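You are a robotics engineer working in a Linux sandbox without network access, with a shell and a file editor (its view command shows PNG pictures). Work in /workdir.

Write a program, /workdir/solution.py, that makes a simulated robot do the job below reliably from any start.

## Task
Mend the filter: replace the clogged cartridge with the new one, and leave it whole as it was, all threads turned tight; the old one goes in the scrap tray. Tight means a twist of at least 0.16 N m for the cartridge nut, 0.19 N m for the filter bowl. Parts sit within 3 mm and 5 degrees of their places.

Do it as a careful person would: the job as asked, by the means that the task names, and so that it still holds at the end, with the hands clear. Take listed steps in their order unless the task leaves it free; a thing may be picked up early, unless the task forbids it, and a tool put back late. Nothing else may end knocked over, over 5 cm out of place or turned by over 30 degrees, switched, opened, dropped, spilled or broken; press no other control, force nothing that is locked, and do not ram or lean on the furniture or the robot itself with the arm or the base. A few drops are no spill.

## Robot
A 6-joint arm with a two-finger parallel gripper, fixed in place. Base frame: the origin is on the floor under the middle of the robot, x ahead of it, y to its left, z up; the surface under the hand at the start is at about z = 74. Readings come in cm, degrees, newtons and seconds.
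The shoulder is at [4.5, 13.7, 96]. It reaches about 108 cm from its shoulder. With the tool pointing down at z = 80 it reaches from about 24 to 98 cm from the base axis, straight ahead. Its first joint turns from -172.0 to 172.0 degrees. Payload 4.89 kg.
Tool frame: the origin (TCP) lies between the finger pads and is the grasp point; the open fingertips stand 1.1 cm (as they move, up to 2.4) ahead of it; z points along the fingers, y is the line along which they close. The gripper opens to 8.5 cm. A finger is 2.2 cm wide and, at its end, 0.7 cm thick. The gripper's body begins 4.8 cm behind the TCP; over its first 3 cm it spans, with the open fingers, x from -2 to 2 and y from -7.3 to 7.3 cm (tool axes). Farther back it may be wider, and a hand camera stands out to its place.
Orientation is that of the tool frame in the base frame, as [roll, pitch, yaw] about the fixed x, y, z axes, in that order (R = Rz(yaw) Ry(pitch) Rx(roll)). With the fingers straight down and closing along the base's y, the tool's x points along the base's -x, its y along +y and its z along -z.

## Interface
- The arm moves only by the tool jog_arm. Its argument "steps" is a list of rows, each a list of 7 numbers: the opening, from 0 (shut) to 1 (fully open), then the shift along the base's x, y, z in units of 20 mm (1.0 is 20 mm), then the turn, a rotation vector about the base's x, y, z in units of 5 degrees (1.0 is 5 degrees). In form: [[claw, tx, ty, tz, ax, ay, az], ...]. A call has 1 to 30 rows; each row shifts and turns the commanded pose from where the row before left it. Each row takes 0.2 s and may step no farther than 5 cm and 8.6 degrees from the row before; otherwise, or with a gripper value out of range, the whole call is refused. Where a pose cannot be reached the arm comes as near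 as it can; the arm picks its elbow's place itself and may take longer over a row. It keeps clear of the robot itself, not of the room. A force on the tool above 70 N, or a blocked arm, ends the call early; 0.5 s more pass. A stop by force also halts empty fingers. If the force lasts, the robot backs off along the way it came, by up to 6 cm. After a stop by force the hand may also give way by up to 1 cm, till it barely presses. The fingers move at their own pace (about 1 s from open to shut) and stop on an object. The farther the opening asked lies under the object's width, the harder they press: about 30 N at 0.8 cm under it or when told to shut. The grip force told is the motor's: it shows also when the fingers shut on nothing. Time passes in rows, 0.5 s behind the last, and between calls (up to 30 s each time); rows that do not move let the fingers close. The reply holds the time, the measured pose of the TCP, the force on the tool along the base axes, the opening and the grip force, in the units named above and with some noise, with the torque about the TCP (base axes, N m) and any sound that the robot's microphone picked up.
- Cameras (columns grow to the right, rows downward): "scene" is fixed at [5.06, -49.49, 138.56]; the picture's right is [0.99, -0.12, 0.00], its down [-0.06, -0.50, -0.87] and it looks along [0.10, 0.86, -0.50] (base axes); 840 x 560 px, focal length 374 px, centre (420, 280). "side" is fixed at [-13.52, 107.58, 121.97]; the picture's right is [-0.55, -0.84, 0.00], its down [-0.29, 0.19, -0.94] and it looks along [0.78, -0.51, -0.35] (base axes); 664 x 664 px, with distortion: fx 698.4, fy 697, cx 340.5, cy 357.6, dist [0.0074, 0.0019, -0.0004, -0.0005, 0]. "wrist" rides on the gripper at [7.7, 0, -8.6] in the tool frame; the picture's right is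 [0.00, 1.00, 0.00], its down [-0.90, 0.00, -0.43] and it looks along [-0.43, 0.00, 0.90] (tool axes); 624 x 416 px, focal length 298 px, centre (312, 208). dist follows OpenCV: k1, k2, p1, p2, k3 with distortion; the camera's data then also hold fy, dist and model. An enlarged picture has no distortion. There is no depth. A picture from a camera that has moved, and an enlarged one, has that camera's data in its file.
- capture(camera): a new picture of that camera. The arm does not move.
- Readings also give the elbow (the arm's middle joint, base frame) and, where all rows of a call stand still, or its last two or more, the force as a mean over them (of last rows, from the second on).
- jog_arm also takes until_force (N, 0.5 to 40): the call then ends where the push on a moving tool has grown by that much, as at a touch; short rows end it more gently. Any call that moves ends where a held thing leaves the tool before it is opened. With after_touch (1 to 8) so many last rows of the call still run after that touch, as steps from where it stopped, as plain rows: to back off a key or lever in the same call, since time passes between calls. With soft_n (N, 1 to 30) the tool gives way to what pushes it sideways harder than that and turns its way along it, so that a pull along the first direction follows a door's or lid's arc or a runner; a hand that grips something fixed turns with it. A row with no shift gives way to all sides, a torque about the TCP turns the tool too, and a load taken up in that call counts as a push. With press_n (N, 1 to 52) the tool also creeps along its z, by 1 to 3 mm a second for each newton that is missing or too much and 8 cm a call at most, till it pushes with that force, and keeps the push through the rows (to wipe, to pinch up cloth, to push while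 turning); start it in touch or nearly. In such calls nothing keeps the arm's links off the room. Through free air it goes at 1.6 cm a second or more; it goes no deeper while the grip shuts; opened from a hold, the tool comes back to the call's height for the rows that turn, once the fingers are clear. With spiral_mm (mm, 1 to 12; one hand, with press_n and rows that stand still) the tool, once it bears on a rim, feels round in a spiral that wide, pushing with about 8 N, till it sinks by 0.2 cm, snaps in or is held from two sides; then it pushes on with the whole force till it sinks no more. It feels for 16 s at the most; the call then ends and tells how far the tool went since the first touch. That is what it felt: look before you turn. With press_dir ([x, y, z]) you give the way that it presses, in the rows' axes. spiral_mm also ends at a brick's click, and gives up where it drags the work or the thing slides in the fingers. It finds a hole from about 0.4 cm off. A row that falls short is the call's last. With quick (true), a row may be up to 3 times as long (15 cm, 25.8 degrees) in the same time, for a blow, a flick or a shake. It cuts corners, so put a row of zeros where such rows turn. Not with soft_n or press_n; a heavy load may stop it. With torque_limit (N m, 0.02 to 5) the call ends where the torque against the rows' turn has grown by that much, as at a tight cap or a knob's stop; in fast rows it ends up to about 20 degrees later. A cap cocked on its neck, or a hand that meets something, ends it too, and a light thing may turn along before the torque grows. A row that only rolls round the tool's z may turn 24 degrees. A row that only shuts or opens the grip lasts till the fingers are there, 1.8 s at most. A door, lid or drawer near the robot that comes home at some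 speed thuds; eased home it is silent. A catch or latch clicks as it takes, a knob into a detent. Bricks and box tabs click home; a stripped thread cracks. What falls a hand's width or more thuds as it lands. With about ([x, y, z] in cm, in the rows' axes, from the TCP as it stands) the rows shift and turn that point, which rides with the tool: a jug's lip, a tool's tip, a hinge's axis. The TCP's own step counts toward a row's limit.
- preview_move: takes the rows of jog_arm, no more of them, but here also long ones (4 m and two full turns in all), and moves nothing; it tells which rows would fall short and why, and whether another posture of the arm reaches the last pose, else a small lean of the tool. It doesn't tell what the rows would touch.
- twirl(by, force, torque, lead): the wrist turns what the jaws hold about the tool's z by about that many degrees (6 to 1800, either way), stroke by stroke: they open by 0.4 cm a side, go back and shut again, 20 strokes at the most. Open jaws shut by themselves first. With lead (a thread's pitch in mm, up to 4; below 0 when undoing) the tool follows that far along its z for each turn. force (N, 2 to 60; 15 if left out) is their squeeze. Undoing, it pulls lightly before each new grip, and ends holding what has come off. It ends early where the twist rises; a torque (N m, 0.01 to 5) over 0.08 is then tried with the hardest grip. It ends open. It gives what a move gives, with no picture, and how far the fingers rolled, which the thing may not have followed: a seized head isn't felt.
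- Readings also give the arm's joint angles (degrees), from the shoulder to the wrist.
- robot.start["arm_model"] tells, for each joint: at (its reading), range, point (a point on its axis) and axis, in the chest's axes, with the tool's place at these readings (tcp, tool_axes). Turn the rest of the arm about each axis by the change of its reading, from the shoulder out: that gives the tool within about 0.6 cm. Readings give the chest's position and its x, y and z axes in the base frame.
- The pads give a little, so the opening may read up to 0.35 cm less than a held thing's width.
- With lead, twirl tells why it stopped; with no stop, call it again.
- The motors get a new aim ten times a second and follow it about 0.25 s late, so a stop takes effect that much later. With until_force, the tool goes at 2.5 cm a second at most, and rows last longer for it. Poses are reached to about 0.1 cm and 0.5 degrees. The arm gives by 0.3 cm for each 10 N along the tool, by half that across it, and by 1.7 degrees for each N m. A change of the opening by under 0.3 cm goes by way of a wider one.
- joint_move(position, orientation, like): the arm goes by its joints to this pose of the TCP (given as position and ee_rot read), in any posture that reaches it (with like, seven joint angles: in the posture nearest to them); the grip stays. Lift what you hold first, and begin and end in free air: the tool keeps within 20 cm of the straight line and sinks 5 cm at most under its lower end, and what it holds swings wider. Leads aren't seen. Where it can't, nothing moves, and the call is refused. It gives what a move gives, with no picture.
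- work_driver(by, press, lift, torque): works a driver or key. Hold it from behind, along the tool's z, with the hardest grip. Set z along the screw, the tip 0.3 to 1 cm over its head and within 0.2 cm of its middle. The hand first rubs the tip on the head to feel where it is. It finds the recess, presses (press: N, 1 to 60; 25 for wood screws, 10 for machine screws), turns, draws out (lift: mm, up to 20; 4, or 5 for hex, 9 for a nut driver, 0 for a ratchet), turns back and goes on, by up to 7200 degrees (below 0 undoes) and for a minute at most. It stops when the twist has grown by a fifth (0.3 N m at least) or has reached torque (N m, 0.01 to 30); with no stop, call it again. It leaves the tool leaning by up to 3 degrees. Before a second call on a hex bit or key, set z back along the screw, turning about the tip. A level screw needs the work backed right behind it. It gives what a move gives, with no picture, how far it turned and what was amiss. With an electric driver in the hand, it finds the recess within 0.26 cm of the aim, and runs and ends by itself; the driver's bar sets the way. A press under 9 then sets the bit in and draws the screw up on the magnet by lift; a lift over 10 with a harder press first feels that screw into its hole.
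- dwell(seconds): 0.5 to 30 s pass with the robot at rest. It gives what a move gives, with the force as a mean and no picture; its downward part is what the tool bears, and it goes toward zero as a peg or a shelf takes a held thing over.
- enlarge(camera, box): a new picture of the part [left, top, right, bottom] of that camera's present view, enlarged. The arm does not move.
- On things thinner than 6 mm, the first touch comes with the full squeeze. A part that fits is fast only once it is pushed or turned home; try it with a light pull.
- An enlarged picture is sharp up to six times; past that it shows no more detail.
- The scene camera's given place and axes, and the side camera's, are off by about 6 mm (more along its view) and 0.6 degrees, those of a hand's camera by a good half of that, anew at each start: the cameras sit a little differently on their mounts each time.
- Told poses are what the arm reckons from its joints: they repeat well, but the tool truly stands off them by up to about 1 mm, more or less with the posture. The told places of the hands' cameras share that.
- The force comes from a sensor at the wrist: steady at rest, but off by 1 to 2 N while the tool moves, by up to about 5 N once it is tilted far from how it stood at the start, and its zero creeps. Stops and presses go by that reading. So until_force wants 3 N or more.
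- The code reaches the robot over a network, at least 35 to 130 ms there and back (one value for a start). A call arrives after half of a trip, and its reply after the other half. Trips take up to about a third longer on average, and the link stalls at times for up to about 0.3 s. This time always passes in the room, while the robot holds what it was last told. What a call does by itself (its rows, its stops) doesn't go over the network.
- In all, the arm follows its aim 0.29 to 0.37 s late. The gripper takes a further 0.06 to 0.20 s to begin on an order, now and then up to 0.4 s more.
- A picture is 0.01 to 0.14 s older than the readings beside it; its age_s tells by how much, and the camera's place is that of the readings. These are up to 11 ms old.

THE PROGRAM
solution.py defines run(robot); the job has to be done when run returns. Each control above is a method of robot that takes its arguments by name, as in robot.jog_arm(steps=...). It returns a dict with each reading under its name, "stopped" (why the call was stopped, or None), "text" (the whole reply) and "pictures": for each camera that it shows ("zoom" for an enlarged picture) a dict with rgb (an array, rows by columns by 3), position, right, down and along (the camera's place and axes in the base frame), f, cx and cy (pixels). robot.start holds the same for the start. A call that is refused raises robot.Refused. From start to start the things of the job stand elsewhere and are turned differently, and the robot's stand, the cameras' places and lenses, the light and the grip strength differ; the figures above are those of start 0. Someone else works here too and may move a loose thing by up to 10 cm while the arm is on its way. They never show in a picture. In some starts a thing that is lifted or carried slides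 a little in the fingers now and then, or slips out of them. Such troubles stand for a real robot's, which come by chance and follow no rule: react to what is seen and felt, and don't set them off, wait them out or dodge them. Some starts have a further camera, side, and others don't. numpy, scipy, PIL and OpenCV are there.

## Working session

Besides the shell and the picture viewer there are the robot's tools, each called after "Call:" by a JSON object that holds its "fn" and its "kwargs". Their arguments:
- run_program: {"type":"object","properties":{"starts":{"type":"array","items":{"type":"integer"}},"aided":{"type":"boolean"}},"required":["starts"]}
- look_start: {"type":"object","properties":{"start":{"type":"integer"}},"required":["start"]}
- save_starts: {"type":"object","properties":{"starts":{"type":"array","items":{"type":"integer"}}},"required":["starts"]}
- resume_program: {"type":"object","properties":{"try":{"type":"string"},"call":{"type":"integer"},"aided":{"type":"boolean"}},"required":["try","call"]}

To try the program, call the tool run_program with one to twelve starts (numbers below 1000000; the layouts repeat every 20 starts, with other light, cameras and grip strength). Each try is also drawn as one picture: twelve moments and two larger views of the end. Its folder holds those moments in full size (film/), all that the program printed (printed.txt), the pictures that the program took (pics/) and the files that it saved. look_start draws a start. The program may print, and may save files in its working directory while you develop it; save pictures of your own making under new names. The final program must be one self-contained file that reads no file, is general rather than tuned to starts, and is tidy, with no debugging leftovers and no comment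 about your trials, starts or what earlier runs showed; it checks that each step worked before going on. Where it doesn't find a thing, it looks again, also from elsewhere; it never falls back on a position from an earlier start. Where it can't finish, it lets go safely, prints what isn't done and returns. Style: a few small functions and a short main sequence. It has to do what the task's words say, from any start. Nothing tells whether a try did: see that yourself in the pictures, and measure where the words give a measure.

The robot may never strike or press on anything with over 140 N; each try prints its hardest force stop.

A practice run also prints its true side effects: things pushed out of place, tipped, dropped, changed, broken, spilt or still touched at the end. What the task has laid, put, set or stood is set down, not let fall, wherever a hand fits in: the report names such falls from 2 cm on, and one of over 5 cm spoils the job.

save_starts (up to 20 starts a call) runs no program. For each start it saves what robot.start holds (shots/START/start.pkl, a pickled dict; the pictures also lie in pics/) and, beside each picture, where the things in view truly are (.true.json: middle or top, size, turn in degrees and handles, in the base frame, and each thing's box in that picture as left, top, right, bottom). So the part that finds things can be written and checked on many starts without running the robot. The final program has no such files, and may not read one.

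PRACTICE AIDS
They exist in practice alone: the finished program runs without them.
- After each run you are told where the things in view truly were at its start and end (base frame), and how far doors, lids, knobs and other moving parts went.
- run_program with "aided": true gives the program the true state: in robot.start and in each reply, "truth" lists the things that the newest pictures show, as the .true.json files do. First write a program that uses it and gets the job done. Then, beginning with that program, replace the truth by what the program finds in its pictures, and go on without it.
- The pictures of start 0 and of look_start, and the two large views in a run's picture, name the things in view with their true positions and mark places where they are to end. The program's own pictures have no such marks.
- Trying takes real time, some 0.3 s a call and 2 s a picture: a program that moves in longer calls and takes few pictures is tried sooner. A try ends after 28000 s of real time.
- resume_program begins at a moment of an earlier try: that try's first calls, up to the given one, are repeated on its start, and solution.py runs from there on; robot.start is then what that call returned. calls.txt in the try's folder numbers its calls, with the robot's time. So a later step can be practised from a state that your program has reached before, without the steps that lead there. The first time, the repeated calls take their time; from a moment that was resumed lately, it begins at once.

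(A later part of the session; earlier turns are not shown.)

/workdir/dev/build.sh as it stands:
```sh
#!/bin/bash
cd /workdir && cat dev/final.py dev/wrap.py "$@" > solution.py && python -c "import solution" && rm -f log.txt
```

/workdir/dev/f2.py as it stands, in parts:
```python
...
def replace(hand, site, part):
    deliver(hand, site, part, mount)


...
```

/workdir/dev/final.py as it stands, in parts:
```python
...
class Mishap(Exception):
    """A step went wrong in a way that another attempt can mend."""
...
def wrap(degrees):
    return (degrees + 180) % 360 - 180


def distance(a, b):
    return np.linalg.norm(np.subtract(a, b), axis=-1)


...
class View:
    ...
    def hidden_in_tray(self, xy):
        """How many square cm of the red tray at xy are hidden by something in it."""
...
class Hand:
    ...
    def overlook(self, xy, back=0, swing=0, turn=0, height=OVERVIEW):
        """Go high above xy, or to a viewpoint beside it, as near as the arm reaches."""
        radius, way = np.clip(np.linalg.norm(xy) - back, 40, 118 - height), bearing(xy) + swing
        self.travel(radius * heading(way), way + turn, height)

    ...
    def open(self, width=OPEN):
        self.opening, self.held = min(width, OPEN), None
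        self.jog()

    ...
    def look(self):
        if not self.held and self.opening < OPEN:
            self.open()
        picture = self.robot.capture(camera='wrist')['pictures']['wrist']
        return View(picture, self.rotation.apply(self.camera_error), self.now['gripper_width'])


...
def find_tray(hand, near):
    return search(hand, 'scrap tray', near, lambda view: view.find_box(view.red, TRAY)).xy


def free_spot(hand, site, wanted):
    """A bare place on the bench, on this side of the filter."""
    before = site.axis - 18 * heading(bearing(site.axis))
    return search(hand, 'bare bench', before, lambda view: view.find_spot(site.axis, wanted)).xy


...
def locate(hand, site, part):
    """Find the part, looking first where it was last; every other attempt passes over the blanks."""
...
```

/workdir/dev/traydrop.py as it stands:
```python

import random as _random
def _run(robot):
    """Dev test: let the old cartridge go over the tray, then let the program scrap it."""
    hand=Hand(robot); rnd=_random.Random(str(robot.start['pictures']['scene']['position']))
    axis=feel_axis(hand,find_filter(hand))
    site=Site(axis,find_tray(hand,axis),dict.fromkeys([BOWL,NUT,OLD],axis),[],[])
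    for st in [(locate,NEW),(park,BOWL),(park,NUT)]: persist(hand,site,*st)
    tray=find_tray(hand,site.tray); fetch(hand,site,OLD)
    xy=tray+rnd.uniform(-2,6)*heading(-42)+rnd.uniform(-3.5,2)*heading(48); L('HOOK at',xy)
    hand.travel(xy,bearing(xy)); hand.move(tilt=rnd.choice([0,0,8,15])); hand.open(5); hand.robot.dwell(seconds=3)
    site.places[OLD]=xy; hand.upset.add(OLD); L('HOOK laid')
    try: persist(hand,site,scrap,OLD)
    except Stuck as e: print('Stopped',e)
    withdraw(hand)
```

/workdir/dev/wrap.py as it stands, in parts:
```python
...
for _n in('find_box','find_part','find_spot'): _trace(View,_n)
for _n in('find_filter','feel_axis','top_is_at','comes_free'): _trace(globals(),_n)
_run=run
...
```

```bash
cd /workdir && sed -n 420,740p dev/final.py
```

```text
def locate(hand, site, part):
    """Find the part, looking first where it was last; every other attempt passes over the blanks."""
    near = site.places.get(part, site.axis)
    things = others(site, part) + [(xy, 1) for xy in site.blanks if hand.attempt % 2]
    seen = search(hand, part.name, near, lambda view: view.find_part(part, things, near, 40))
    if seen.fit > SURE:
        site.places[part] = seen.xy
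    return seen


def see_below(hand, site, part, xy):
    """Look at the part, which should be at xy, under the hand."""
    seen = hand.look().find_part(part, others(site, part), xy, 6)
    if seen.fit < FAINT or distance(seen.xy, hand.aim[:2]) > 2.5:
        site.blanks.append(xy)
        raise Mishap('it is not where it was seen')
    site.places[part] = seen.xy
    return seen


def roomy_yaw(site, part, xy, turns, sweep):
    """The turn that leaves fingers and camera most room in their sweep; the next best on each new try."""
    things = others(site, part) + [(site.tray, np.mean(TRAY) / 2)]

    def worth(turn):
        yaws = bearing(xy) + turn + np.linspace(0, sweep, 3)
        outline = np.vstack([6 * heading(yaws + 90), 6 * heading(yaws - 90), -9 * heading(yaws)])
        return np.minimum(room(xy + outline, things), 4).mean() - abs(turn + sweep / 2) / 2000

    rank = sum(distance(xy, tried) < 1.5 for tried in site.tries)
    return bearing(xy) + sorted(turns, key=worth, reverse=True)[rank % len(turns)]


# ---------------------------------------------------------------- threads

def grip_mounted(hand, site, part, turns_up, turn):
    """Take a new grip on a part that is so many turns up its thread, with the wrist at turn."""
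    hand.open(part.width + 1.6)
    hand.move([*site.axis, hand.aim[2]])
    hand.move(yaw=hand.middle + turn, turn=23)
    if not hand.lower(part.seat + part.grip + part.pitch * np.clip(turns_up, 0, part.turns)):
        raise Mishap('the fingers did not pass it')
    hand.take(part)


def stroke(hand, part, end, pace, limit):
    """Turn the wrist to end, following the thread; False if the twist reached the limit."""
    yaw = hand.middle + end
    hand.rise(part.pitch * (yaw - hand.yaw) / 720)
    return hand.move(yaw=yaw, turn=pace, torque_limit=limit)


def comes_free(hand):
    """Pull lightly on the held part."""
    before = hand.height
    hand.rise(0.5)
    if hand.height > before + 0.25 and abs(hand.now['force'][2]) < 6:
        return True
    hand.rise(-0.5)
    return False


def take_off(hand, site, part):
    """Grip the part on the filter and turn it till it is free."""
    hand.travel(site.axis, bearing(site.axis))
    hand.settle()
    if not part.turns:
        return grip_mounted(hand, site, part, 0, 0)
    for strokes in range(part.turns + 3):
        grip_mounted(hand, site, part, strokes * WRIST / 180, -WRIST)
        stroke(hand, part, WRIST, 20, limit=1.0)
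        if comes_free(hand):
            return
    raise Stuck(f'the thread of the {part.name} does not let go')


def run_down(hand, site, part):
    """Turn a part whose thread has caught till it meets its seat."""
    for strokes in range(1, part.turns + 3):
        grip_mounted(hand, site, part, part.turns - strokes * WRIST / 180, WRIST)
        if not stroke(hand, part, -WRIST, 12, limit=0.1):
            return


def tighten(hand, site, part):
    for _ in range(3):
        grip_mounted(hand, site, part, 0, 100)
        hand.now = hand.robot.twirl(by=150, force=30, torque=part.twist, lead=part.pitch * 10)
        tight = 'rose to the torque' in hand.now['text']
        hand.resync()
        hand.open(part.width + 1.6)
        if tight:
            return
    raise Stuck(f'the {part.name} does not come tight')


# ---------------------------------------------------------------- fetching

def grip_fallen(hand, part, seen, yaw, excess=0.3):
    """Grip a part as it has come to rest, standing or lying."""
    hand.travel(seen.xy, bearing(seen.xy) + np.clip(wrap(yaw - bearing(seen.xy)), -172, 172))
    hand.open(part.width + 2)
    lying = max(FINGERTIP + 0.17, min(part.width, part.height) / 2 + 0.6)
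    hand.lower(part.grip if seen.axis[2] else lying)
    hand.take(part, excess)


def grip_any_way(hand, site, part, seen):
    """Grip the part in the way that has most room; a lying one across or end to end."""
    turns = wrap(bearing(seen.axis) - bearing(seen.xy) + np.arange(0, 360, 30 if seen.axis[2] else 90))
    yaw = roomy_yaw(site, part, seen.xy, turns, sweep=0)
    site.tries.append(seen.xy)
    if abs(heading(yaw + 90) @ seen.axis[:2]) < 0.5:
        return grip_fallen(hand, part, seen, yaw, excess=0.1)  # no tray wall with it
    endways = part._replace(width=part.height, height=part.width)
    grip_fallen(hand, endways, seen, yaw, excess=0.8)  # it may sit askew


def tip(hand, site, part, seen):
    """Take a fallen part to a free spot and swing it a quarter turn, its far end upward."""
    spot = free_spot(hand, site, wanted=14)
    grip_fallen(hand, part, seen, bearing(seen.xy if seen.axis[2] else seen.axis))
    height = hand.height
    length = part.width if seen.axis[2] else part.height
    ahead = max(1, 2.6 - length / 2)  # so that the part lands before the fingers do
    hand.travel(spot, bearing(spot))
    site.places[part] = spot
    hand.lower(height)
    hand.open(part.width + 0.5)
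    hand.move([*spot + ahead * heading(hand.yaw), BENCH + height + 0.5], tilt=-50, turn=5)
    hand.lower(height, tilt=-50)
    hand.take(part)
    hand.rise(part.height / 2 + 2, tilt=-50)
    hand.move(tilt=40, turn=5)
    hand.lower(FINGERTIP, pace=0.12, tilt=40)
    hand.open()
    hand.rise(10, tilt=40)


def draw_near(hand, part, seen):
    """Reach for a far part with the fingers swung outward, and draw it within reach."""
    near = (REACH - 5) * heading(bearing(seen.xy))
    hand.travel(near, bearing(near))
    hand.move([*seen.xy, hand.aim[2]], tilt=35, until_force=8)
    hand.lower(part.grip if seen.axis[2] else FINGERTIP, tilt=35)
    hand.take(part)
    hand.move([*near, hand.aim[2] + 0.5], tilt=35, until_force=8)
    hand.lower(FINGERTIP, pace=0.12, tilt=35)
    hand.open()
    hand.rise(10, tilt=35)


def grip_crosswise(hand, part):
    """Grip the standing part, then again a quarter turn on, so that it is in the hand's middle."""
    hand.open(part.width + 2.4)
    if not hand.lower(part.grip):
        raise Mishap('the fingers did not pass it')
    hand.take(part, excess=0.2)
    hand.open(part.width + 2)
    if not hand.move(yaw=hand.yaw - 90, turn=5, torque_limit=0.3):
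        raise Mishap('the hand had no room to turn')
    hand.take(part)


def check_upright(hand, site, part):
    """Feel the top of the held, standing part, to tell whether it is on its head; grip it again."""
    hand.open(part.width + 2)
    if not top_is_at(hand, part.height):
        tip(hand, site, part, Sighting(1, hand.aim[:2], UP))
        raise Mishap('it stood on its head')
    hand.upset.remove(part)
    hand.move(yaw=hand.yaw + 90)
    grip_crosswise(hand, part)


def pick_up(hand, site, part):
    """Find the part on the bench, see it again from nearer, and grip it; upright, unless it is scrap."""
    seen = locate(hand, site, part)
    if seen.fit > 0.5 and np.linalg.norm(seen.xy) > REACH:
        draw_near(hand, part, seen)
        raise Mishap('it was out of reach')
    yaw = roomy_yaw(site, part, seen.xy, range(90 - WRIST, WRIST, 25), sweep=-90)
    hand.travel(seen.xy, yaw, until_force=8)
    seen = see_below(hand, site, part, seen.xy)
    if part is OLD:
        return grip_any_way(hand, site, part, seen)
    site.tries.append(seen.xy)
    if not seen.axis[2]:
        hand.upset.add(part)
        tip(hand, site, part, seen)
        raise Mishap('it lay on its side')
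    hand.lower(part.height + 3)
    hand.move([*see_below(hand, site, part, seen.xy).xy, hand.aim[2]])
    grip_crosswise(hand, part)
    if part in hand.upset:
        check_upright(hand, site, part)


def fetch(hand, site, part):
    """Get the part into the hand: from the filter if it may be there, else from the bench."""
    if hand.held:
        return
    if part in site.places and distance(site.places[part], site.axis) < 2:
        try:
            return take_off(hand, site, part)
        except Mishap as mishap:
            print(f'{part.name}, on the filter: {mishap}')
    pick_up(hand, site, part)


# ---------------------------------------------------------------- placing

def set_down(hand, site, part, xy, floor=0.0):
    """Carry the held part to xy, lower it till it stands and let go."""
    hand.travel(xy, bearing(xy))
    if hand.lower(floor + part.grip + 2):
        hand.lower(floor + FINGERTIP - 1, pace=0.12)
    site.places[part] = xy
    hand.open(hand.held.width + 2.4)
    hand.travel(xy, hand.yaw)


def put_on(hand, site, part):
    """Lower the held part onto the filter and start its thread; False if it does not go on."""
    height = part.seat + part.grip + part.pitch * part.turns
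    hand.travel(site.axis, bearing(site.axis) + WRIST - 20)
    hand.settle()
    hand.lower(height - 1.5, pace=0.25)
    if hand.height > height + 0.15:
        hand.jog(turns=np.zeros((3, 3)), press_n=6, spiral_mm=5)
        hand.resync()
    if hand.height > height + 2:
        return False
    if part.turns:
        stroke(hand, part, -WRIST, 12, limit=0.1)
    return not (part.turns and comes_free(hand))


# ---------------------------------------------------------------- the job

def park(hand, site, part):
    """Stand the part on the bench, and learn from its picture how far the camera is off."""
    spot = free_spot(hand, site, wanted=10)
    fetch(hand, site, part)
    set_down(hand, site, part, spot)
    seen = hand.look().find_part(part, others(site, part), spot, 6)
    if seen.fit > 0.4 and seen.axis[2] and distance(seen.xy, spot) < 1.5:
        hand.camera_error += hand.rotation.inv().apply([*spot - seen.xy, 0])


def scrap(hand, site, part):
    """Stand the part in the tray, unless it has slipped into it, and check that the tray is still there."""
    tray = find_tray(hand, site.tray)
    if part in hand.upset and not hand.held and distance(locate(hand, site, part).xy, tray) < 6.9:
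        return
    fetch(hand, site, part)
    hand.travel(tray, bearing(tray))
    view = hand.look()
    seen = view.find_box(view.red, TRAY)
    tray = seen.xy if seen.fit > 0.3 else find_tray(hand, tray)
    set_down(hand, site, part, tray, floor=0.4)
    if distance(find_tray(hand, tray), tray) > 3:
        raise Mishap('it is not in the tray')


def mount(hand, site, part):
    """Put the part on the filter, check that it is down on its seat, and tighten it."""
    fetch(hand, site, part)
    if not put_on(hand, site, part):
        hand.upset.add(part)
        set_down(hand, site, part, site.places[part])
        raise Mishap('it did not go on')
    site.places[part] = site.axis
    if part.turns:
        run_down(hand, site, part)
    hand.open(part.width + 1.6)
    if not top_is_at(hand, part.seat + part.height):
        raise Mishap('it is not down on its seat')
    if part.turns:
        tighten(hand, site, part)


def persist(hand, site, step, part):
    """Do the step, anew after each mishap."""
    for attempt in range(14):
        hand.attempt = attempt
        try:
            return step(hand, site, part)
        except Mishap as mishap:
            print(f'{part.name}: {mishap}')
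            if isinstance(mishap, Slip):
                site.places[part] = hand.aim[:2] if distance(hand.aim[:2], site.axis) > 10 else site.axis
    raise Stuck(f'too many mishaps with the {part.name}')


def withdraw(hand):
    """Put down what the hand may still hold, and take the hand away."""
    try:
        if hand.held:
            hand.lower(0, pace=0.25)
            hand.open(hand.held.width + 2.4)
        hand.overlook(hand.aim[:2], back=15)
    except (Mishap, hand.robot.Refused) as trouble:
        print(f'Withdrawing: {trouble}')


def run(robot):
    hand = Hand(robot)
    steps = [(locate, NEW), (park, BOWL), (park, NUT), (scrap, OLD),
             (mount, NEW), (mount, NUT), (mount, BOWL)]
    try:
        axis = feel_axis(hand, find_filter(hand))
        site = Site(axis, find_tray(hand, axis), dict.fromkeys([BOWL, NUT, OLD], axis), [], [])
        while steps:
            persist(hand, site, *steps[0])
            steps.pop(0)
    except (Stuck, Mishap, robot.Refused) as trouble:
        print(f'Stopped: {trouble}. Not done:', ', '.join(f'{s.__name__} the {p.name}' for s, p in steps))
    withdraw(hand)
```

```bash
cd /workdir && cp dev/final.py dev/final_v6.py && python - <<'EOF'
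s=open('dev/final.py').read()
old='''def free_spot(hand, site, wanted):'''
new='''def tray_filling(hand, tray):
    """The area that the tray's contents hide, seen from above it."""
    hand.overlook(tray)
    return hand.look().hidden_in_tray(tray)


def free_spot(hand, site, wanted):'''
assert s.count(old)==1
s=s.replace(old,new)
old='''    """Stand the part in the tray, unless it has slipped into it, and check that the tray is still there."""
    tray = find_tray(hand, site.tray)
    if part in hand.upset and not hand.held and distance(locate(hand, site, part).xy, tray) < 6.9:
        return
'''
new='''    """Stand the part in the tray, unless it has slipped into it, and see that it is there."""
    end_face = np.pi * part.width ** 2 / 4
    tray = find_tray(hand, site.tray)
    if part in hand.upset and not hand.held and tray_filling(hand, tray) > 0.7 * end_face:
        return
'''
assert s.count(old)==1
s=s.replace(old,new)
old='''    if distance(find_tray(hand, tray), tray) > 3:
        raise Mishap('it is not in the tray')
'''
new='''    if distance(find_tray(hand, tray), tray) > 3 or tray_filling(hand, tray) < 0.3 * end_face:
        raise Mishap('it is not in the tray')
'''
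assert s.count(old)==1
s=s.replace(old,new)
open('dev/final.py','w').write(s)
w=open('dev/wrap.py').read()
w=w.replace("'top_is_at','comes_free')","'top_is_at','comes_free','tray_filling')")
open('dev/wrap.py','w').write(w)
EOF
dev/build.sh && awk 'length>110' dev/final.py; python -m pyflakes dev/final.py 2>/dev/null; tail -5 solution.py
```

```text
HOOK=None
def run(robot):
    spy=_Spy(robot); spy.hook=HOOK
    try: _run(spy)
    except Exception: L('CRASH',_tb.format_exc()); raise
```

Call:
{"fn": "run_program", "kwargs": {"starts": [340,341,342,343,344,345,346,347,348,349,350,351]}}

```text
start 340: the program ran to its end; ended at 731 s after 337 calls; force stops 0; side effects: none; picture: runs/039_start340/film.png
truly, at the start (base frame, cm): new cartridge middle [59.7, 44.3, 76.7], turned 164.0 degrees; cartridge nut middle [62.9, 55.9, 83.8], turned -45.0 degrees; filter bowl middle [62.9, 55.9, 81.8], turned -45.0 degrees; clogged cartridge middle [62.9, 55.9, 80.1], turned -45.0 degrees; scrap top [52.3, 76.4, 74.4], turned -42.0 degrees
truly, at the end (base frame, cm): new cartridge middle [62.9, 55.9, 80.1], turned -67.0 degrees; cartridge nut middle [62.9, 55.9, 83.8], turned 33.0 degrees; filter bowl middle [62.9, 55.9, 81.8], turned 176.0 degrees; clogged cartridge middle [52.3, 76.8, 77.1], turned -24.0 degrees; scrap top [52.3, 76.4, 74.4], turned -42.0 degrees; scrap tray middle [52.3, 76.4, 75.7], turned -42.0 degrees

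start 341: the program ran to its end; ended at 693 s after 338 calls; force stops 0; side effects: none; picture: runs/039_start341/film.png
truly, at the start (base frame, cm): new cartridge middle [79.4, 37.8, 76.7], turned 1.0 degrees; cartridge nut middle [62.9, 41.7, 83.8], turned -45.0 degrees; filter bowl middle [62.9, 41.7, 81.8], turned -45.0 degrees; clogged cartridge middle [62.9, 41.7, 80.1], turned -45.0 degrees; scrap top [52.3, 62.2, 74.4], turned -42.0 degrees; scrap tray middle [52.3, 62.2, 75.7], turned -42.0 degrees
truly, at the end (base frame, cm): new cartridge middle [62.9, 41.7, 80.1], turned -174.0 degrees; cartridge nut middle [62.9, 41.7, 83.8], turned 43.0 degrees; filter bowl middle [62.9, 41.7, 81.8], turned -177.0 degrees; clogged cartridge middle [52.6, 62.6, 77.1], turned -20.0 degrees; scrap top [52.3, 62.2, 74.4], turned -42.0 degrees; scrap tray middle [52.3, 62.2, 75.7], turned -42.0 degrees

start 342: the program ran to its end; ended at 705 s after 335 calls; force stops 0; side effects: none; picture: runs/039_start342/film.png
truly, at the start (base frame, cm): new cartridge middle [89.3, 33.8, 76.7], turned 28.0 degrees; cartridge nut middle [70.0, 41.7, 83.8], turned -45.0 degrees; filter bowl middle [70.0, 41.7, 81.8], turned -45.0 degrees; clogged cartridge middle [70.0, 41.7, 80.1], turned -45.0 degrees; scrap top [59.4, 62.2, 74.4], turned -42.0 degrees
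truly, at the end (base frame, cm): new cartridge middle [70.0, 41.7, 80.1], turned -146.0 degrees; cartridge nut middle [70.0, 41.7, 83.8], turned 59.0 degrees; filter bowl middle [70.0, 41.7, 81.8], turned 178.0 degrees; clogged cartridge middle [59.5, 62.5, 77.1], turned -22.0 degrees; scrap top [59.4, 62.2, 74.4], turned -42.0 degrees; scrap tray middle [59.4, 62.2, 75.7], turned -42.0 degrees

start 343: the program ran to its end; ended at 736 s after 336 calls; force stops 0; side effects: none; picture: runs/039_start343/film.png
truly, at the start (base frame, cm): new cartridge middle [69.4, 24.3, 76.7], turned -125.0 degrees; cartridge nut middle [66.5, 45.3, 83.8], turned -45.0 degrees; filter bowl middle [66.5, 45.3, 81.8], turned -45.0 degrees; clogged cartridge middle [66.5, 45.3, 80.1], turned -45.0 degrees; scrap top [55.9, 65.8, 74.4], turned -42.0 degrees
truly, at the end (base frame, cm): new cartridge middle [66.5, 45.2, 80.1], turned 67.0 degrees; cartridge nut middle [66.5, 45.3, 83.8], turned 46.0 degrees; filter bowl middle [66.5, 45.3, 81.8], turned 179.0 degrees; clogged cartridge middle [56.0, 66.1, 77.1], turned -25.0 degrees; scrap top [55.9, 65.8, 74.4], turned -42.0 degrees; scrap tray middle [55.9, 65.8, 75.7], turned -42.0 degrees

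start 344: the program ran to its end; ended at 755 s after 354 calls; force stops 0; side effects: none; picture: runs/039_start344/film.png
truly, at the start (base frame, cm): new cartridge middle [84.3, 40.1, 76.7], turned 127.0 degrees; cartridge nut middle [66.5, 45.3, 83.8], turned -45.0 degrees; filter bowl middle [66.5, 45.3, 81.8], turned -45.0 degrees; clogged cartridge middle [66.5, 45.3, 80.1], turned -45.0 degrees; scrap top [55.9, 65.8, 74.4], turned -42.0 degrees
truly, at the end (base frame, cm): new cartridge middle [66.5, 45.2, 80.1], turned -50.0 degrees; cartridge nut middle [66.5, 45.3, 83.8], turned 44.0 degrees; filter bowl middle [66.5, 45.3, 81.8], turned 178.0 degrees; clogged cartridge middle [56.1, 65.9, 77.1], turned -23.0 degrees; scrap top [55.9, 65.8, 74.4], turned -42.0 degrees; scrap tray middle [55.9, 65.8, 75.7], turned -42.0 degrees
new cartridge: it is not where it was seen
new cartridge: it was out of reach

start 345: the program ran to its end; ended at 730 s after 340 calls; force stops 0; side effects: none; picture: runs/039_start345/film.png
truly, at the start (base frame, cm): new cartridge middle [71.3, 35.8, 76.7], turned 94.0 degrees; cartridge nut middle [77.1, 41.7, 83.8], turned -45.0 degrees; filter bowl middle [77.1, 41.7, 81.8], turned -45.0 degrees; clogged cartridge middle [77.1, 41.7, 80.1], turned -45.0 degrees; scrap top [66.5, 62.2, 74.4], turned -42.0 degrees
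truly, at the end (base frame, cm): new cartridge middle [77.1, 41.7, 80.1], turned -88.0 degrees; cartridge nut middle [77.1, 41.7, 83.8], turned 30.0 degrees; filter bowl middle [77.1, 41.7, 81.8], turned 174.0 degrees; clogged cartridge middle [66.7, 62.5, 77.1], turned -28.0 degrees; scrap top [66.5, 62.2, 74.4], turned -42.0 degrees; scrap tray middle [66.5, 62.2, 75.7], turned -42.0 degrees

start 346: the program ran to its end; ended at 739 s after 333 calls; force stops 0; side effects: none; picture: runs/039_start346/film.png
truly, at the start (base frame, cm): new cartridge middle [78.2, 31.6, 76.7], turned 150.0 degrees; cartridge nut middle [70.0, 48.8, 83.8], turned -45.0 degrees; filter bowl middle [70.0, 48.8, 81.8], turned -45.0 degrees; clogged cartridge middle [70.0, 48.8, 80.1], turned -45.0 degrees; scrap top [59.4, 69.3, 74.4], turned -42.0 degrees
truly, at the end (base frame, cm): new cartridge middle [70.0, 48.8, 80.1], turned -21.0 degrees; cartridge nut middle [70.0, 48.8, 83.8], turned 59.0 degrees; filter bowl middle [70.0, 48.8, 81.8], turned 178.0 degrees; clogged cartridge middle [59.5, 69.4, 77.1], turned -24.0 degrees; scrap top [59.4, 69.3, 74.4], turned -42.0 degrees; scrap tray middle [59.4, 69.3, 75.7], turned -42.0 degrees

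start 347: the program ran to its end; ended at 807 s after 366 calls; force stops 0; side effects: none; picture: runs/039_start347/film.png
truly, at the start (base frame, cm): new cartridge middle [75.4, 30.3, 76.7], turned 71.0 degrees; cartridge nut middle [62.9, 41.7, 83.8], turned -45.0 degrees; filter bowl middle [62.9, 41.7, 81.8], turned -45.0 degrees; clogged cartridge middle [62.9, 41.7, 80.1], turned -45.0 degrees; scrap top [52.3, 62.2, 74.4], turned -42.0 degrees
truly, at the end (base frame, cm): new cartridge middle [62.9, 41.7, 80.1], turned -86.0 degrees; cartridge nut middle [62.9, 41.7, 83.8], turned 60.0 degrees; filter bowl middle [62.9, 41.7, 81.8], turned 177.0 degrees; clogged cartridge middle [52.7, 62.4, 77.1], turned -21.0 degrees; scrap top [52.3, 62.2, 74.4], turned -42.0 degrees; scrap tray middle [52.3, 62.2, 75.7], turned -42.0 degrees
new cartridge: it slipped out of the fingers

start 348: the program ran to its end; ended at 738 s after 336 calls; force stops 0; side effects: none; picture: runs/039_start348/film.png
truly, at the start (base frame, cm): new cartridge middle [50.4, 42.6, 76.7], turned 165.0 degrees; cartridge nut middle [62.9, 34.7, 83.8], turned -45.0 degrees; filter bowl middle [62.9, 34.7, 81.8], turned -45.0 degrees; clogged cartridge middle [62.9, 34.7, 80.1], turned -45.0 degrees; scrap top [52.3, 55.2, 74.4], turned -42.0 degrees
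truly, at the end (base frame, cm): new cartridge middle [62.9, 34.7, 80.1], turned -57.0 degrees; cartridge nut middle [62.9, 34.7, 83.8], turned 28.0 degrees; filter bowl middle [62.9, 34.7, 81.8], turned 177.0 degrees; clogged cartridge middle [52.6, 55.3, 77.1], turned -18.0 degrees; scrap top [52.3, 55.2, 74.4], turned -42.0 degrees; scrap tray middle [52.3, 55.2, 75.7], turned -42.0 degrees

start 349: the program ran to its end; ended at 712 s after 338 calls; force stops 0; side effects: none; picture: runs/039_start349/film.png
truly, at the start (base frame, cm): new cartridge middle [51.1, 36.7, 76.7], turned 43.0 degrees; cartridge nut middle [59.4, 45.3, 83.8], turned -45.0 degrees; filter bowl middle [59.4, 45.3, 81.8], turned -45.0 degrees; clogged cartridge middle [59.4, 45.3, 80.1], turned -45.0 degrees; scrap top [48.8, 65.8, 74.4], turned -42.0 degrees; scrap tray middle [48.8, 65.8, 75.7], turned -42.0 degrees
truly, at the end (base frame, cm): new cartridge middle [59.5, 45.2, 80.1], turned -137.0 degrees; cartridge nut middle [59.4, 45.3, 83.8], turned 35.0 degrees; filter bowl middle [59.4, 45.3, 81.8], turned 178.0 degrees; clogged cartridge middle [48.9, 65.9, 77.1], turned -22.0 degrees; scrap top [48.8, 65.8, 74.4], turned -42.0 degrees; scrap tray middle [48.8, 65.8, 75.7], turned -42.0 degrees

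start 350: the program ran to its end; ended at 743 s after 337 calls; force stops 0; side effects: none; picture: runs/039_start350/film.png
truly, at the start (base frame, cm): new cartridge middle [48.7, 31.0, 76.7], turned 91.0 degrees; cartridge nut middle [55.9, 41.7, 83.8], turned -45.0 degrees; filter bowl middle [55.9, 41.7, 81.8], turned -45.0 degrees; clogged cartridge middle [55.9, 41.7, 80.1], turned -45.0 degrees; scrap top [45.3, 62.2, 74.4], turned -42.0 degrees
truly, at the end (base frame, cm): new cartridge middle [55.9, 41.7, 80.1], turned -110.0 degrees; cartridge nut middle [55.9, 41.7, 83.8], turned 20.0 degrees; filter bowl middle [55.9, 41.7, 81.8], turned 178.0 degrees; clogged cartridge middle [45.3, 62.6, 77.1], turned -20.0 degrees; scrap top [45.3, 62.2, 74.4], turned -42.0 degrees; scrap tray middle [45.3, 62.2, 75.7], turned -42.0 degrees

start 351: the program ran to its end; ended at 719 s after 341 calls; force stops 0; side effects: none; picture: runs/039_start351/film.png
truly, at the start (base frame, cm): new cartridge middle [54.7, 49.1, 76.7], turned -136.0 degrees; cartridge nut middle [66.5, 52.3, 83.8], turned -45.0 degrees; filter bowl middle [66.5, 52.3, 81.8], turned -45.0 degrees; clogged cartridge middle [66.5, 52.3, 80.1], turned -45.0 degrees; scrap top [55.9, 72.8, 74.4], turned -42.0 degrees
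truly, at the end (base frame, cm): new cartridge middle [66.4, 52.4, 80.1], turned 65.0 degrees; cartridge nut middle [66.5, 52.3, 83.8], turned 19.0 degrees; filter bowl middle [66.5, 52.3, 81.8], turned 178.0 degrees; clogged cartridge middle [56.2, 73.2, 77.1], turned -24.0 degrees; scrap top [55.9, 72.8, 74.4], turned -42.0 degrees; scrap tray middle [55.9, 72.8, 75.7], turned -42.0 degrees
cartridge nut: it is not where it was seen
```

```bash
cd /workdir && ls runs | tail -14 && grep -h "tray_filling" runs/039_*/log.txt | grep = ; grep -n "tray_filling" dev/final.py; cat runs/039_start347/printed.txt | tail -20
```

```text
038_start250
038_start251
039_start340
039_start341
039_start342
039_start343
039_start344
039_start345
039_start346
039_start347
039_start348
039_start349
039_start350
039_start351
   = tray_filling 17.62 cpu0.0
   = tray_filling 15.31 cpu0.0
   = tray_filling 13.25 cpu0.0
   = tray_filling 14.12 cpu0.0
   = tray_filling 14.5 cpu0.1
   = tray_filling 16.5 cpu0.0
   = tray_filling 16.38 cpu0.0
   = tray_filling 10.62 cpu0.0
   = tray_filling 13.69 cpu0.0
   = tray_filling 14.31 cpu0.0
   = tray_filling 14.19 cpu0.0
   = tray_filling 17.88 cpu0.0
410:def tray_filling(hand, tray):
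681:    if part in hand.upset and not hand.held and tray_filling(hand, tray) > 0.7 * end_face:
689:    if distance(find_tray(hand, tray), tray) > 3 or tray_filling(hand, tray) < 0.3 * end_face:
new cartridge: it slipped out of the fingers
```

View /workdir/runs/039_start347/film.png

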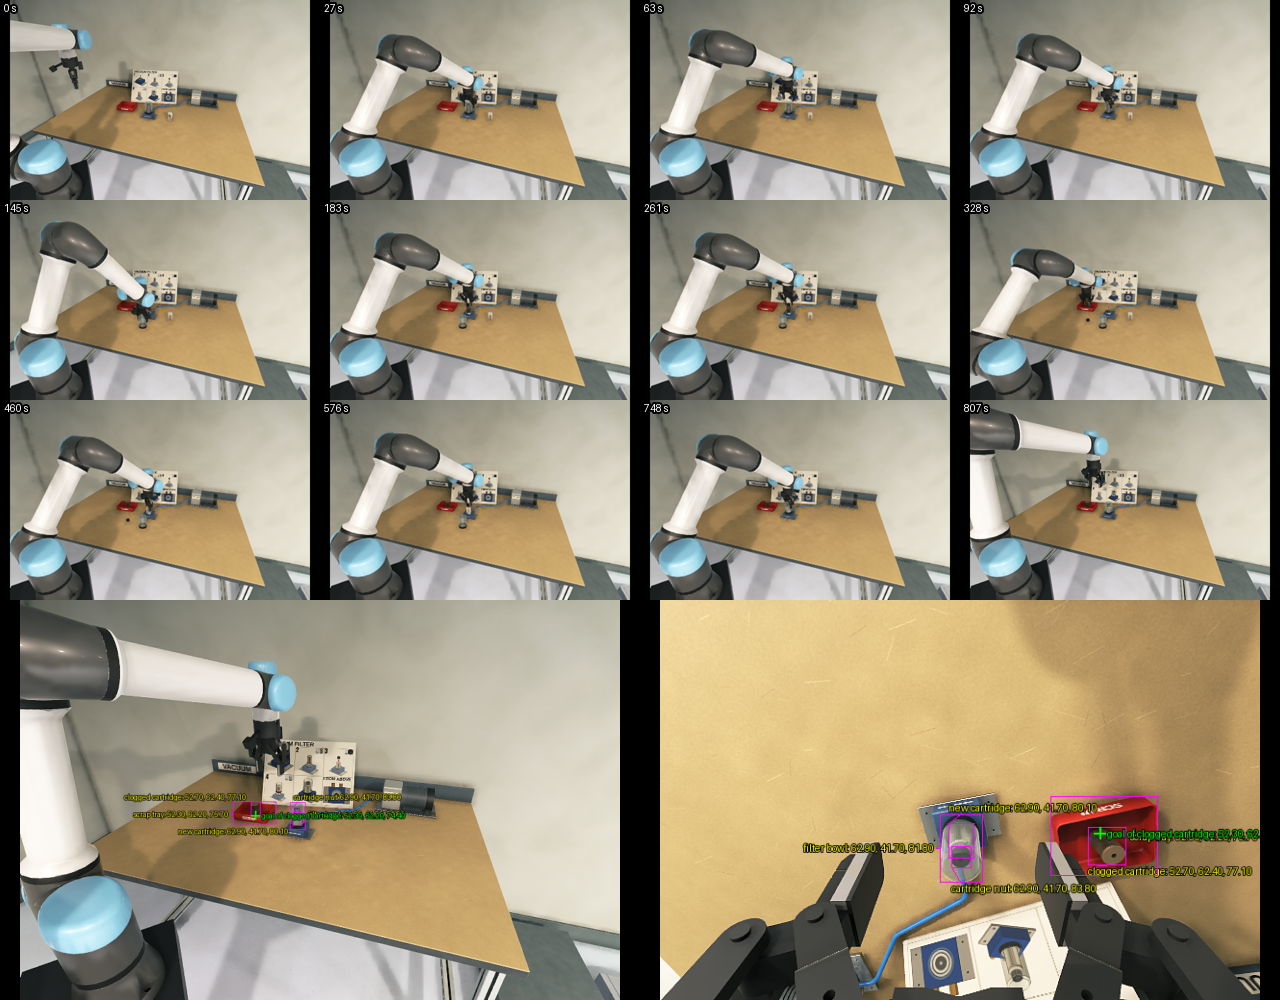

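```bash
cd /workdir && dev/build.sh dev/traydrop.py && tail -3 solution.py
```

```text
    try: persist(hand,site,scrap,OLD)
    except Stuck as e: print('Stopped',e)
    withdraw(hand)
```

Call:
{"fn": "run_program", "kwargs": {"starts": [240,241,242,243,244,245,246,247], "aided": true}}

```text
start 240: the program ran to its end; ended at 316 s after 172 calls; force stops 0; side effects: vf old was dropped, not set down; picture: runs/040_start240/film.png
truly, at the start (base frame, cm): new cartridge middle [59.7, 44.3, 76.7], turned 164.0 degrees; cartridge nut middle [62.9, 55.9, 83.8], turned -45.0 degrees; filter bowl middle [62.9, 55.9, 81.8], turned -45.0 degrees; clogged cartridge middle [62.9, 55.9, 80.1], turned -45.0 degrees; scrap top [52.3, 76.4, 74.4], turned -42.0 degrees
truly, at the end (base frame, cm): new cartridge middle [59.7, 44.3, 76.7], turned 164.0 degrees; cartridge nut middle [50.4, 37.9, 74.9], turned -127.0 degrees; filter bowl middle [49.7, 50.4, 78.4], turned 5.0 degrees; clogged cartridge middle [50.7, 75.1, 77.1], turned -16.0 degrees; scrap top [52.3, 76.4, 74.4], turned -42.0 degrees; scrap tray middle [52.3, 76.4, 75.7], turned -42.0 degrees

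start 241: the program ran to its end; ended at 319 s after 173 calls; force stops 0; side effects: vf old was dropped, not set down; picture: runs/040_start241/film.png
truly, at the start (base frame, cm): new cartridge middle [79.4, 37.8, 76.7], turned 1.0 degrees; cartridge nut middle [62.9, 41.7, 83.8], turned -45.0 degrees; filter bowl middle [62.9, 41.7, 81.8], turned -45.0 degrees; clogged cartridge middle [62.9, 41.7, 80.1], turned -45.0 degrees; scrap top [52.3, 62.2, 74.4], turned -42.0 degrees; scrap tray middle [52.3, 62.2, 75.7], turned -42.0 degrees
truly, at the end (base frame, cm): new cartridge middle [79.4, 37.8, 76.7], turned 1.0 degrees; cartridge nut middle [46.2, 45.4, 74.9], turned -106.0 degrees; filter bowl middle [52.7, 32.9, 78.4], turned 2.0 degrees; clogged cartridge middle [51.9, 62.9, 77.1], turned -30.0 degrees; scrap top [52.3, 62.2, 74.4], turned -42.0 degrees; scrap tray middle [52.3, 62.2, 75.7], turned -42.0 degrees

start 242: the program ran to its end; ended at 327 s after 171 calls; force stops 0; side effects: vf old was dropped, not set down; picture: runs/040_start242/film.png
truly, at the start (base frame, cm): new cartridge middle [89.3, 33.8, 76.7], turned 28.0 degrees; cartridge nut middle [70.0, 41.7, 83.8], turned -45.0 degrees; filter bowl middle [70.0, 41.7, 81.8], turned -45.0 degrees; clogged cartridge middle [70.0, 41.7, 80.1], turned -45.0 degrees; scrap top [59.4, 62.2, 74.4], turned -42.0 degrees
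truly, at the end (base frame, cm): new cartridge middle [89.3, 33.8, 76.7], turned 28.0 degrees; cartridge nut middle [53.3, 45.5, 74.9], turned -108.0 degrees; filter bowl middle [58.6, 32.9, 78.4], turned 1.0 degrees; clogged cartridge middle [59.0, 62.7, 77.1], turned -31.0 degrees; scrap top [59.4, 62.2, 74.4], turned -42.0 degrees; scrap tray middle [59.4, 62.2, 75.7], turned -42.0 degrees

start 243: the program ran to its end; ended at 1247 s after 516 calls; force stops 0; side effects: none; picture: runs/040_start243/film.png
truly, at the start (base frame, cm): new cartridge middle [69.4, 24.3, 76.7], turned -125.0 degrees; cartridge nut middle [66.5, 45.3, 83.8], turned -45.0 degrees; filter bowl middle [66.5, 45.3, 81.8], turned -45.0 degrees; clogged cartridge middle [66.5, 45.3, 80.1], turned -45.0 degrees; scrap top [55.9, 65.8, 74.4], turned -42.0 degrees
truly, at the end (base frame, cm): new cartridge middle [69.4, 24.3, 76.7], turned -125.0 degrees; cartridge nut middle [49.4, 47.7, 74.9], turned -87.0 degrees; filter bowl middle [56.1, 36.2, 78.4], turned 5.0 degrees; clogged cartridge middle [64.3, 77.8, 75.7], turned 40.0 degrees; scrap top [55.9, 65.8, 74.4], turned -42.0 degrees; scrap tray middle [55.9, 65.8, 75.7], turned -42.0 degrees
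clogged cartridge: it is not where it was seen
clogged cartridge: the fingers did not close on it
clogged cartridge: it is not where it was seen
clogged cartridge: it is not where it was seen
clogged cartridge: it is not where it was seen
clogged cartridge: it is not where it was seen
clogged cartridge: it is not where it was seen
clogged cartridge: it is not where it was seen
clogged cartridge: it is not where it was seen
clogged cartridge: it is not where it was seen
clogged cartridge: it is not where it was seen
clogged cartridge: it is not where it was seen
clogged cartridge: it is not where it was seen
clogged cartridge: it is not where it was seen
Stopped too many mishaps with the clogged cartridge

start 244: the program ran to its end; ended at 302 s after 173 calls; force stops 0; side effects: vf old was dropped, not set down; picture: runs/040_start244/film.png
truly, at the start (base frame, cm): new cartridge middle [84.3, 40.1, 76.7], turned 127.0 degrees; cartridge nut middle [66.5, 45.3, 83.8], turned -45.0 degrees; filter bowl middle [66.5, 45.3, 81.8], turned -45.0 degrees; clogged cartridge middle [66.5, 45.3, 80.1], turned -45.0 degrees; scrap top [55.8, 65.8, 74.4], turned -42.0 degrees; scrap tray middle [55.8, 65.8, 75.7], turned -42.0 degrees
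truly, at the end (base frame, cm): new cartridge middle [84.3, 40.1, 76.7], turned 127.0 degrees; cartridge nut middle [49.5, 50.4, 74.9], turned -106.0 degrees; filter bowl middle [55.3, 37.2, 78.4], turned 7.0 degrees; clogged cartridge middle [55.1, 62.4, 77.1], turned -31.0 degrees; scrap top [55.8, 65.8, 74.4], turned -42.0 degrees; scrap tray middle [55.8, 65.8, 75.7], turned -42.0 degrees

start 245: the program ran to its end; ended at 331 s after 175 calls; force stops 0; side effects: vf old was dropped, not set down; picture: runs/040_start245/film.png
truly, at the start (base frame, cm): new cartridge middle [71.3, 35.8, 76.7], turned 94.0 degrees; cartridge nut middle [77.1, 41.7, 83.8], turned -45.0 degrees; filter bowl middle [77.1, 41.7, 81.8], turned -45.0 degrees; clogged cartridge middle [77.1, 41.7, 80.1], turned -45.0 degrees; scrap top [66.5, 62.2, 74.4], turned -42.0 degrees
truly, at the end (base frame, cm): new cartridge middle [71.3, 35.8, 76.7], turned 94.0 degrees; cartridge nut middle [73.8, 24.1, 74.9], turned -128.0 degrees; filter bowl middle [60.3, 41.1, 78.4], turned 9.0 degrees; clogged cartridge middle [64.4, 60.3, 77.1], turned -32.0 degrees; scrap top [66.5, 62.2, 74.4], turned -42.0 degrees; scrap tray middle [66.5, 62.2, 75.7], turned -42.0 degrees

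start 246: the program ran to its end; ended at 313 s after 173 calls; force stops 0; side effects: vf old was dropped, not set down; picture: runs/040_start246/film.png
truly, at the start (base frame, cm): new cartridge middle [78.2, 31.6, 76.7], turned 150.0 degrees; cartridge nut middle [70.0, 48.8, 83.8], turned -45.0 degrees; filter bowl middle [70.0, 48.8, 81.8], turned -45.0 degrees; clogged cartridge middle [70.0, 48.8, 80.1], turned -45.0 degrees; scrap top [59.4, 69.3, 74.4], turned -42.0 degrees
truly, at the end (base frame, cm): new cartridge middle [78.2, 31.6, 76.7], turned 150.0 degrees; cartridge nut middle [53.5, 49.5, 74.9], turned -111.0 degrees; filter bowl middle [61.9, 37.8, 78.4], turned 4.0 degrees; clogged cartridge middle [58.9, 71.6, 77.1], turned -30.0 degrees; scrap top [59.4, 69.3, 74.4], turned -42.0 degrees; scrap tray middle [59.4, 69.3, 75.7], turned -42.0 degrees

start 247: the program ran to its end; ended at 416 s after 213 calls; force stops 0; side effects: vf old was dropped, not set down; picture: runs/040_start247/film.png
truly, at the start (base frame, cm): new cartridge middle [75.4, 30.4, 76.7], turned 71.0 degrees; cartridge nut middle [62.9, 41.7, 83.8], turned -45.0 degrees; filter bowl middle [62.9, 41.7, 81.8], turned -45.0 degrees; clogged cartridge middle [62.9, 41.7, 80.1], turned -45.0 degrees; scrap top [52.3, 62.2, 74.4], turned -42.0 degrees
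truly, at the end (base frame, cm): new cartridge middle [75.4, 30.4, 76.7], turned 71.0 degrees; cartridge nut middle [45.9, 44.3, 74.9], turned -107.0 degrees; filter bowl middle [52.6, 31.9, 78.4], turned 4.0 degrees; clogged cartridge middle [52.3, 62.3, 76.0], turned -132.0 degrees; scrap top [52.3, 62.2, 74.4], turned -42.0 degrees; scrap tray middle [52.3, 62.2, 75.7], turned -42.0 degrees
```

```bash
cd /workdir && grep -h "tray_filling" runs/040_*/log.txt | grep = | tr '\n' ' '; echo; awk '/HOOK at/{f=1} f' runs/040_start243/log.txt | cut -c1-220 | head -70
```

```text
   = tray_filling 17.31 cpu0.0    = tray_filling 14.0 cpu0.0    = tray_filling 14.0 cpu0.0    = tray_filling 0.0 cpu0.0    = tray_filling 0.0 cpu0.0    = tray_filling 0.0 cpu0.0    = tray_filling 0.0 cpu0.0    = tray_filling 0.0 cpu0.1    = tray_filling 0.0 cpu0.1    = tray_filling 0.0 cpu0.1    = tray_filling 0.0 cpu0.1    = tray_filling 0.0 cpu0.1    = tray_filling 0.0 cpu0.0    = tray_filling 0.0 cpu0.0    = tray_filling 0.0 cpu0.0    = tray_filling 0.0 cpu0.0    = tray_filling 0.0 cpu0.0    = tray_filling 12.69 cpu0.0    = tray_filling 15.94 cpu0.0    = tray_filling 17.0 cpu0.0    = tray_filling 0.0 cpu0.0    = tray_filling 21.56 cpu0.0 
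HOOK at [58.35025757 64.34670323]
167  travel t295.2 p[66.44, 45.26, 92.2] r[-180.0, -0.1, -153.4] F[-0.4, -0.9, 0.3] Tz-0.03 w3.32 g42
168  travel t297.9 p[58.38, 64.41, 92.17] r[179.7, 0.2, -132.3] F[-0.2, -0.6, -0.1] Tz-0.01 w3.32 g42
169   t298.8 p[58.39, 64.37, 92.18] r[179.9, 8.2, -132.3] F[-0.3, 0.0, -0.4] Tz-0.02 w3.32 g41
170  open t300.0 p[58.38, 64.36, 92.2] r[179.9, 8.2, -132.3] F[-0.44, -0.42, -0.51] Tz-0.01 w5.0 g0 heard: thud
171   t303.6 p[58.38, 64.36, 92.2] r[179.9, 8.2, -132.3] F[-0.61, -0.31, -0.44] Tz-0.02 w5.0 g0
HOOK laid
172 cloggedc travel<overlook<search t305.4 p[55.07, 66.04, 105.93] r[-179.8, -0.1, -130.0] F[-0.1, -0.1, -0.1] Tz-0.03 w5.0 g0
173 cloggedc open<look<search t306.9 p[55.07, 66.03, 105.96] r[-179.8, -0.1, -130.0] F[-0.5, -0.25, -0.39] Tz-0.02 w8.48 g0
174 cloggedc look<search<find_tray PIC
   = find_box [1.0, [55.93, 66.07], None] cpu0.0
175 cloggedc travel<overlook<tray_filling t307.9 p[55.58, 65.66, 106.02] r[-179.8, -0.1, -130.5] F[-0.8, 0.1, -0.4] Tz-0.02 w8.48 g0
176 cloggedc look<tray_filling<scrap PIC
   = tray_filling 0.0 cpu0.0
177 cloggedc travel<overlook<search t309.0 p[57.73, 63.75, 106.03] r[-179.8, -0.1, -132.1] F[-0.8, -0.5, -0.4] Tz-0.02 w8.48 g0
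178 cloggedc look<search<locate PIC
   = find_part [0.43, [64.27, 77.87], [-0.71, 0.71, 0.0]] cpu1.7
179 cloggedc travel<overlook<search t313.8 p[57.74, 63.75, 105.98] r[-179.9, -0.2, -42.3] F[-0.5, -0.1, 0.1] Tz-0.01 w8.48 g0
180 cloggedc look<search<locate PIC
   = find_part [0.42, [64.51, 77.89], [-0.71, 0.71, 0.0]] cpu1.9
181 cloggedc travel<overlook<search t321.1 p[57.73, 63.74, 106.02] r[180.0, 0.2, 137.5] F[-0.4, -0.6, 0.0] Tz-0.03 w8.48 g0
182 cloggedc look<search<locate PIC
   = find_part [0.36, [64.22, 78.35], [-0.71, 0.71, 0.0]] cpu2.7
183 cloggedc travel<overlook<search t326.6 p[72.36, 46.5, 105.96] r[179.8, -0.1, -147.5] F[-0.7, -0.5, -0.6] Tz-0.04 w8.48 g0
184 cloggedc look<search<locate PIC
   = find_part [0.36, [63.96, 78.36], [-0.5, 0.87, 0.0]] cpu1.4
185 cloggedc travel<overlook<search t331.1 p[44.88, 49.55, 105.99] r[180.0, 0.3, -132.5] F[-0.6, -0.7, -0.1] Tz-0.02 w8.48 g0
186 cloggedc look<search<locate PIC
   = find_part [0.31, [61.98, 48.03], [0.71, 0.71, 0.0]] cpu1.3
187 cloggedc travel<overlook<search t335.6 p[39.34, 76.42, 106.04] r[-179.9, 0.0, -117.4] F[-0.8, -0.5, -0.1] Tz-0.01 w8.48 g0
188 cloggedc look<search<locate PIC
   = find_part [0.42, [63.88, 78.02], [-0.71, 0.71, 0.0]] cpu1.6
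189 cloggedc travel<overlook<search t339.7 p[57.84, 63.64, 106.01] r[179.9, -0.1, -132.5] F[-0.1, -0.5, -0.5] Tz-0.03 w8.48 g0
190 cloggedc look<search<locate PIC
   = find_part [0.38, [64.34, 77.9], [-0.71, 0.71, 0.0]] cpu1.7
191 cloggedc travel<overlook<search t344.7 p[59.18, 31.18, 106.01] r[179.9, 0.2, -62.6] F[-0.2, -0.8, -0.3] Tz-0.02 w8.48 g0
192 cloggedc look<search<locate PIC
   = find_part [0.08, [69.0, 40.65], [0.71, 0.71, 0.0]] cpu1.2
193 cloggedc travel<overlook<search t350.6 p[25.26, 62.01, 105.99] r[179.9, -0.2, 157.3] F[-0.5, -0.7, 0.0] Tz-0.02 w8.48 g0
194 cloggedc look<search<locate PIC
   = find_part [0.27, [59.79, 33.2], [0.71, 0.71, 0.0]] cpu1.5
195 cloggedc travel<pick_up<fetch t367.3 p[56.36, 74.52, 93.02] r[179.8, 0.1, 179.5] F[-0.6, -0.3, 0.1] Tz-0.01 w8.48 g0 out of reach, approached as far as the arm can: row 16 (row 16: joint 3 at its end (1 is at the sho
196 cloggedc look<see_below<pick_up PIC
   = find_part [0.38, [64.11, 78.17], [-0.71, 0.71, 0.0]] cpu0.5
PRINT clogged cartridge: it is not where it was seen
197 cloggedc travel<overlook<search t372.2 p[55.09, 66.03, 106.01] r[-179.9, 0.2, -39.5] F[-0.7, -0.2, 0.0] Tz-0.03 w8.48 g0
198 cloggedc look<search<find_tray PIC
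   = find_box [1.0, [55.69, 66.08], None] cpu0.0
199 cloggedc travel<overlook<tray_filling t375.4 p[55.5, 65.79, 106.06] r[-180.0, 0.0, -129.9] F[-0.7, 0.1, -0.5] Tz-0.04 w8.48 g0
200 cloggedc look<tray_filling<scrap PIC
   = tray_filling 0.0 cpu0.0
201 cloggedc travel<overlook<search t378.4 p[57.82, 63.72, 105.91] r[179.8, 0.0, -42.1] F[-0.4, -0.1, -0.3] Tz-0.03 w8.48 g0
202 cloggedc look<search<locate PIC
   = find_part [0.13, [62.74, 80.39], [-0.5, 0.87, 0.0]] cpu1.9
203 cloggedc travel<overlook<search t385.6 p[57.79, 63.75, 105.92] r[-180.0, 0.2, 137.7] F[-0.5, -0.3, -0.4] Tz-0.02 w8.48 g0
204 cloggedc look<search<locate PIC
   = find_part [0.19, [64.89, 50.31], [0.71, 0.71, 0.0]] cpu3.1
205 cloggedc travel<overlook<search t391.5 p[72.29, 46.51, 106.04] r[179.7, -0.1, -147.0] F[-0.7, -0.2, 0.4] Tz-0.02 w8.48 g0
206 cloggedc look<search<locate PIC
   = find_part [0.27, [62.7, 80.25], [-0.5, 0.87, 0.0]] cpu1.4
207 cloggedc travel<overlook<search t396.0 p[44.91, 49.55, 106.0] r[179.9, 0.0, -132.2] F[0.0, -0.2, 0.0] Tz-0.03 w8.48 g0
208 cloggedc look<search<locate PIC
   = find_part [0.31, [62.28, 48.48], [0.71, 0.71, 0.0]] cpu1.3
209 cloggedc travel<overlook<search t400.5 p[39.26, 76.37, 106.0] r[-179.7, 0.0, -116.9] F[-0.5, -0.2, 0.0] Tz-0.03 w8.48 g0
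210 cloggedc look<search<locate PIC
   = find_part [0.26, [62.3, 79.94], [-0.71, 0.71, 0.0]] cpu1.5
211 cloggedc travel<overlook<search t404.6 p[57.83, 63.7, 105.98] r[180.0, -0.3, -132.1] F[-0.4, -0.7, 0.0] Tz-0.02 w8.48 g0
212 cloggedc look<search<locate PIC
   = find_part [0.18, [64.82, 50.55], [0.71, 0.71, 0.0]] cpu1.7
213 cloggedc travel<overlook<search t409.8 p[59.1, 31.23, 105.98] r[179.9, 0.0, -62.1] F[-0.6, -0.6, -0.3] Tz0.0 w8.48 g0
```

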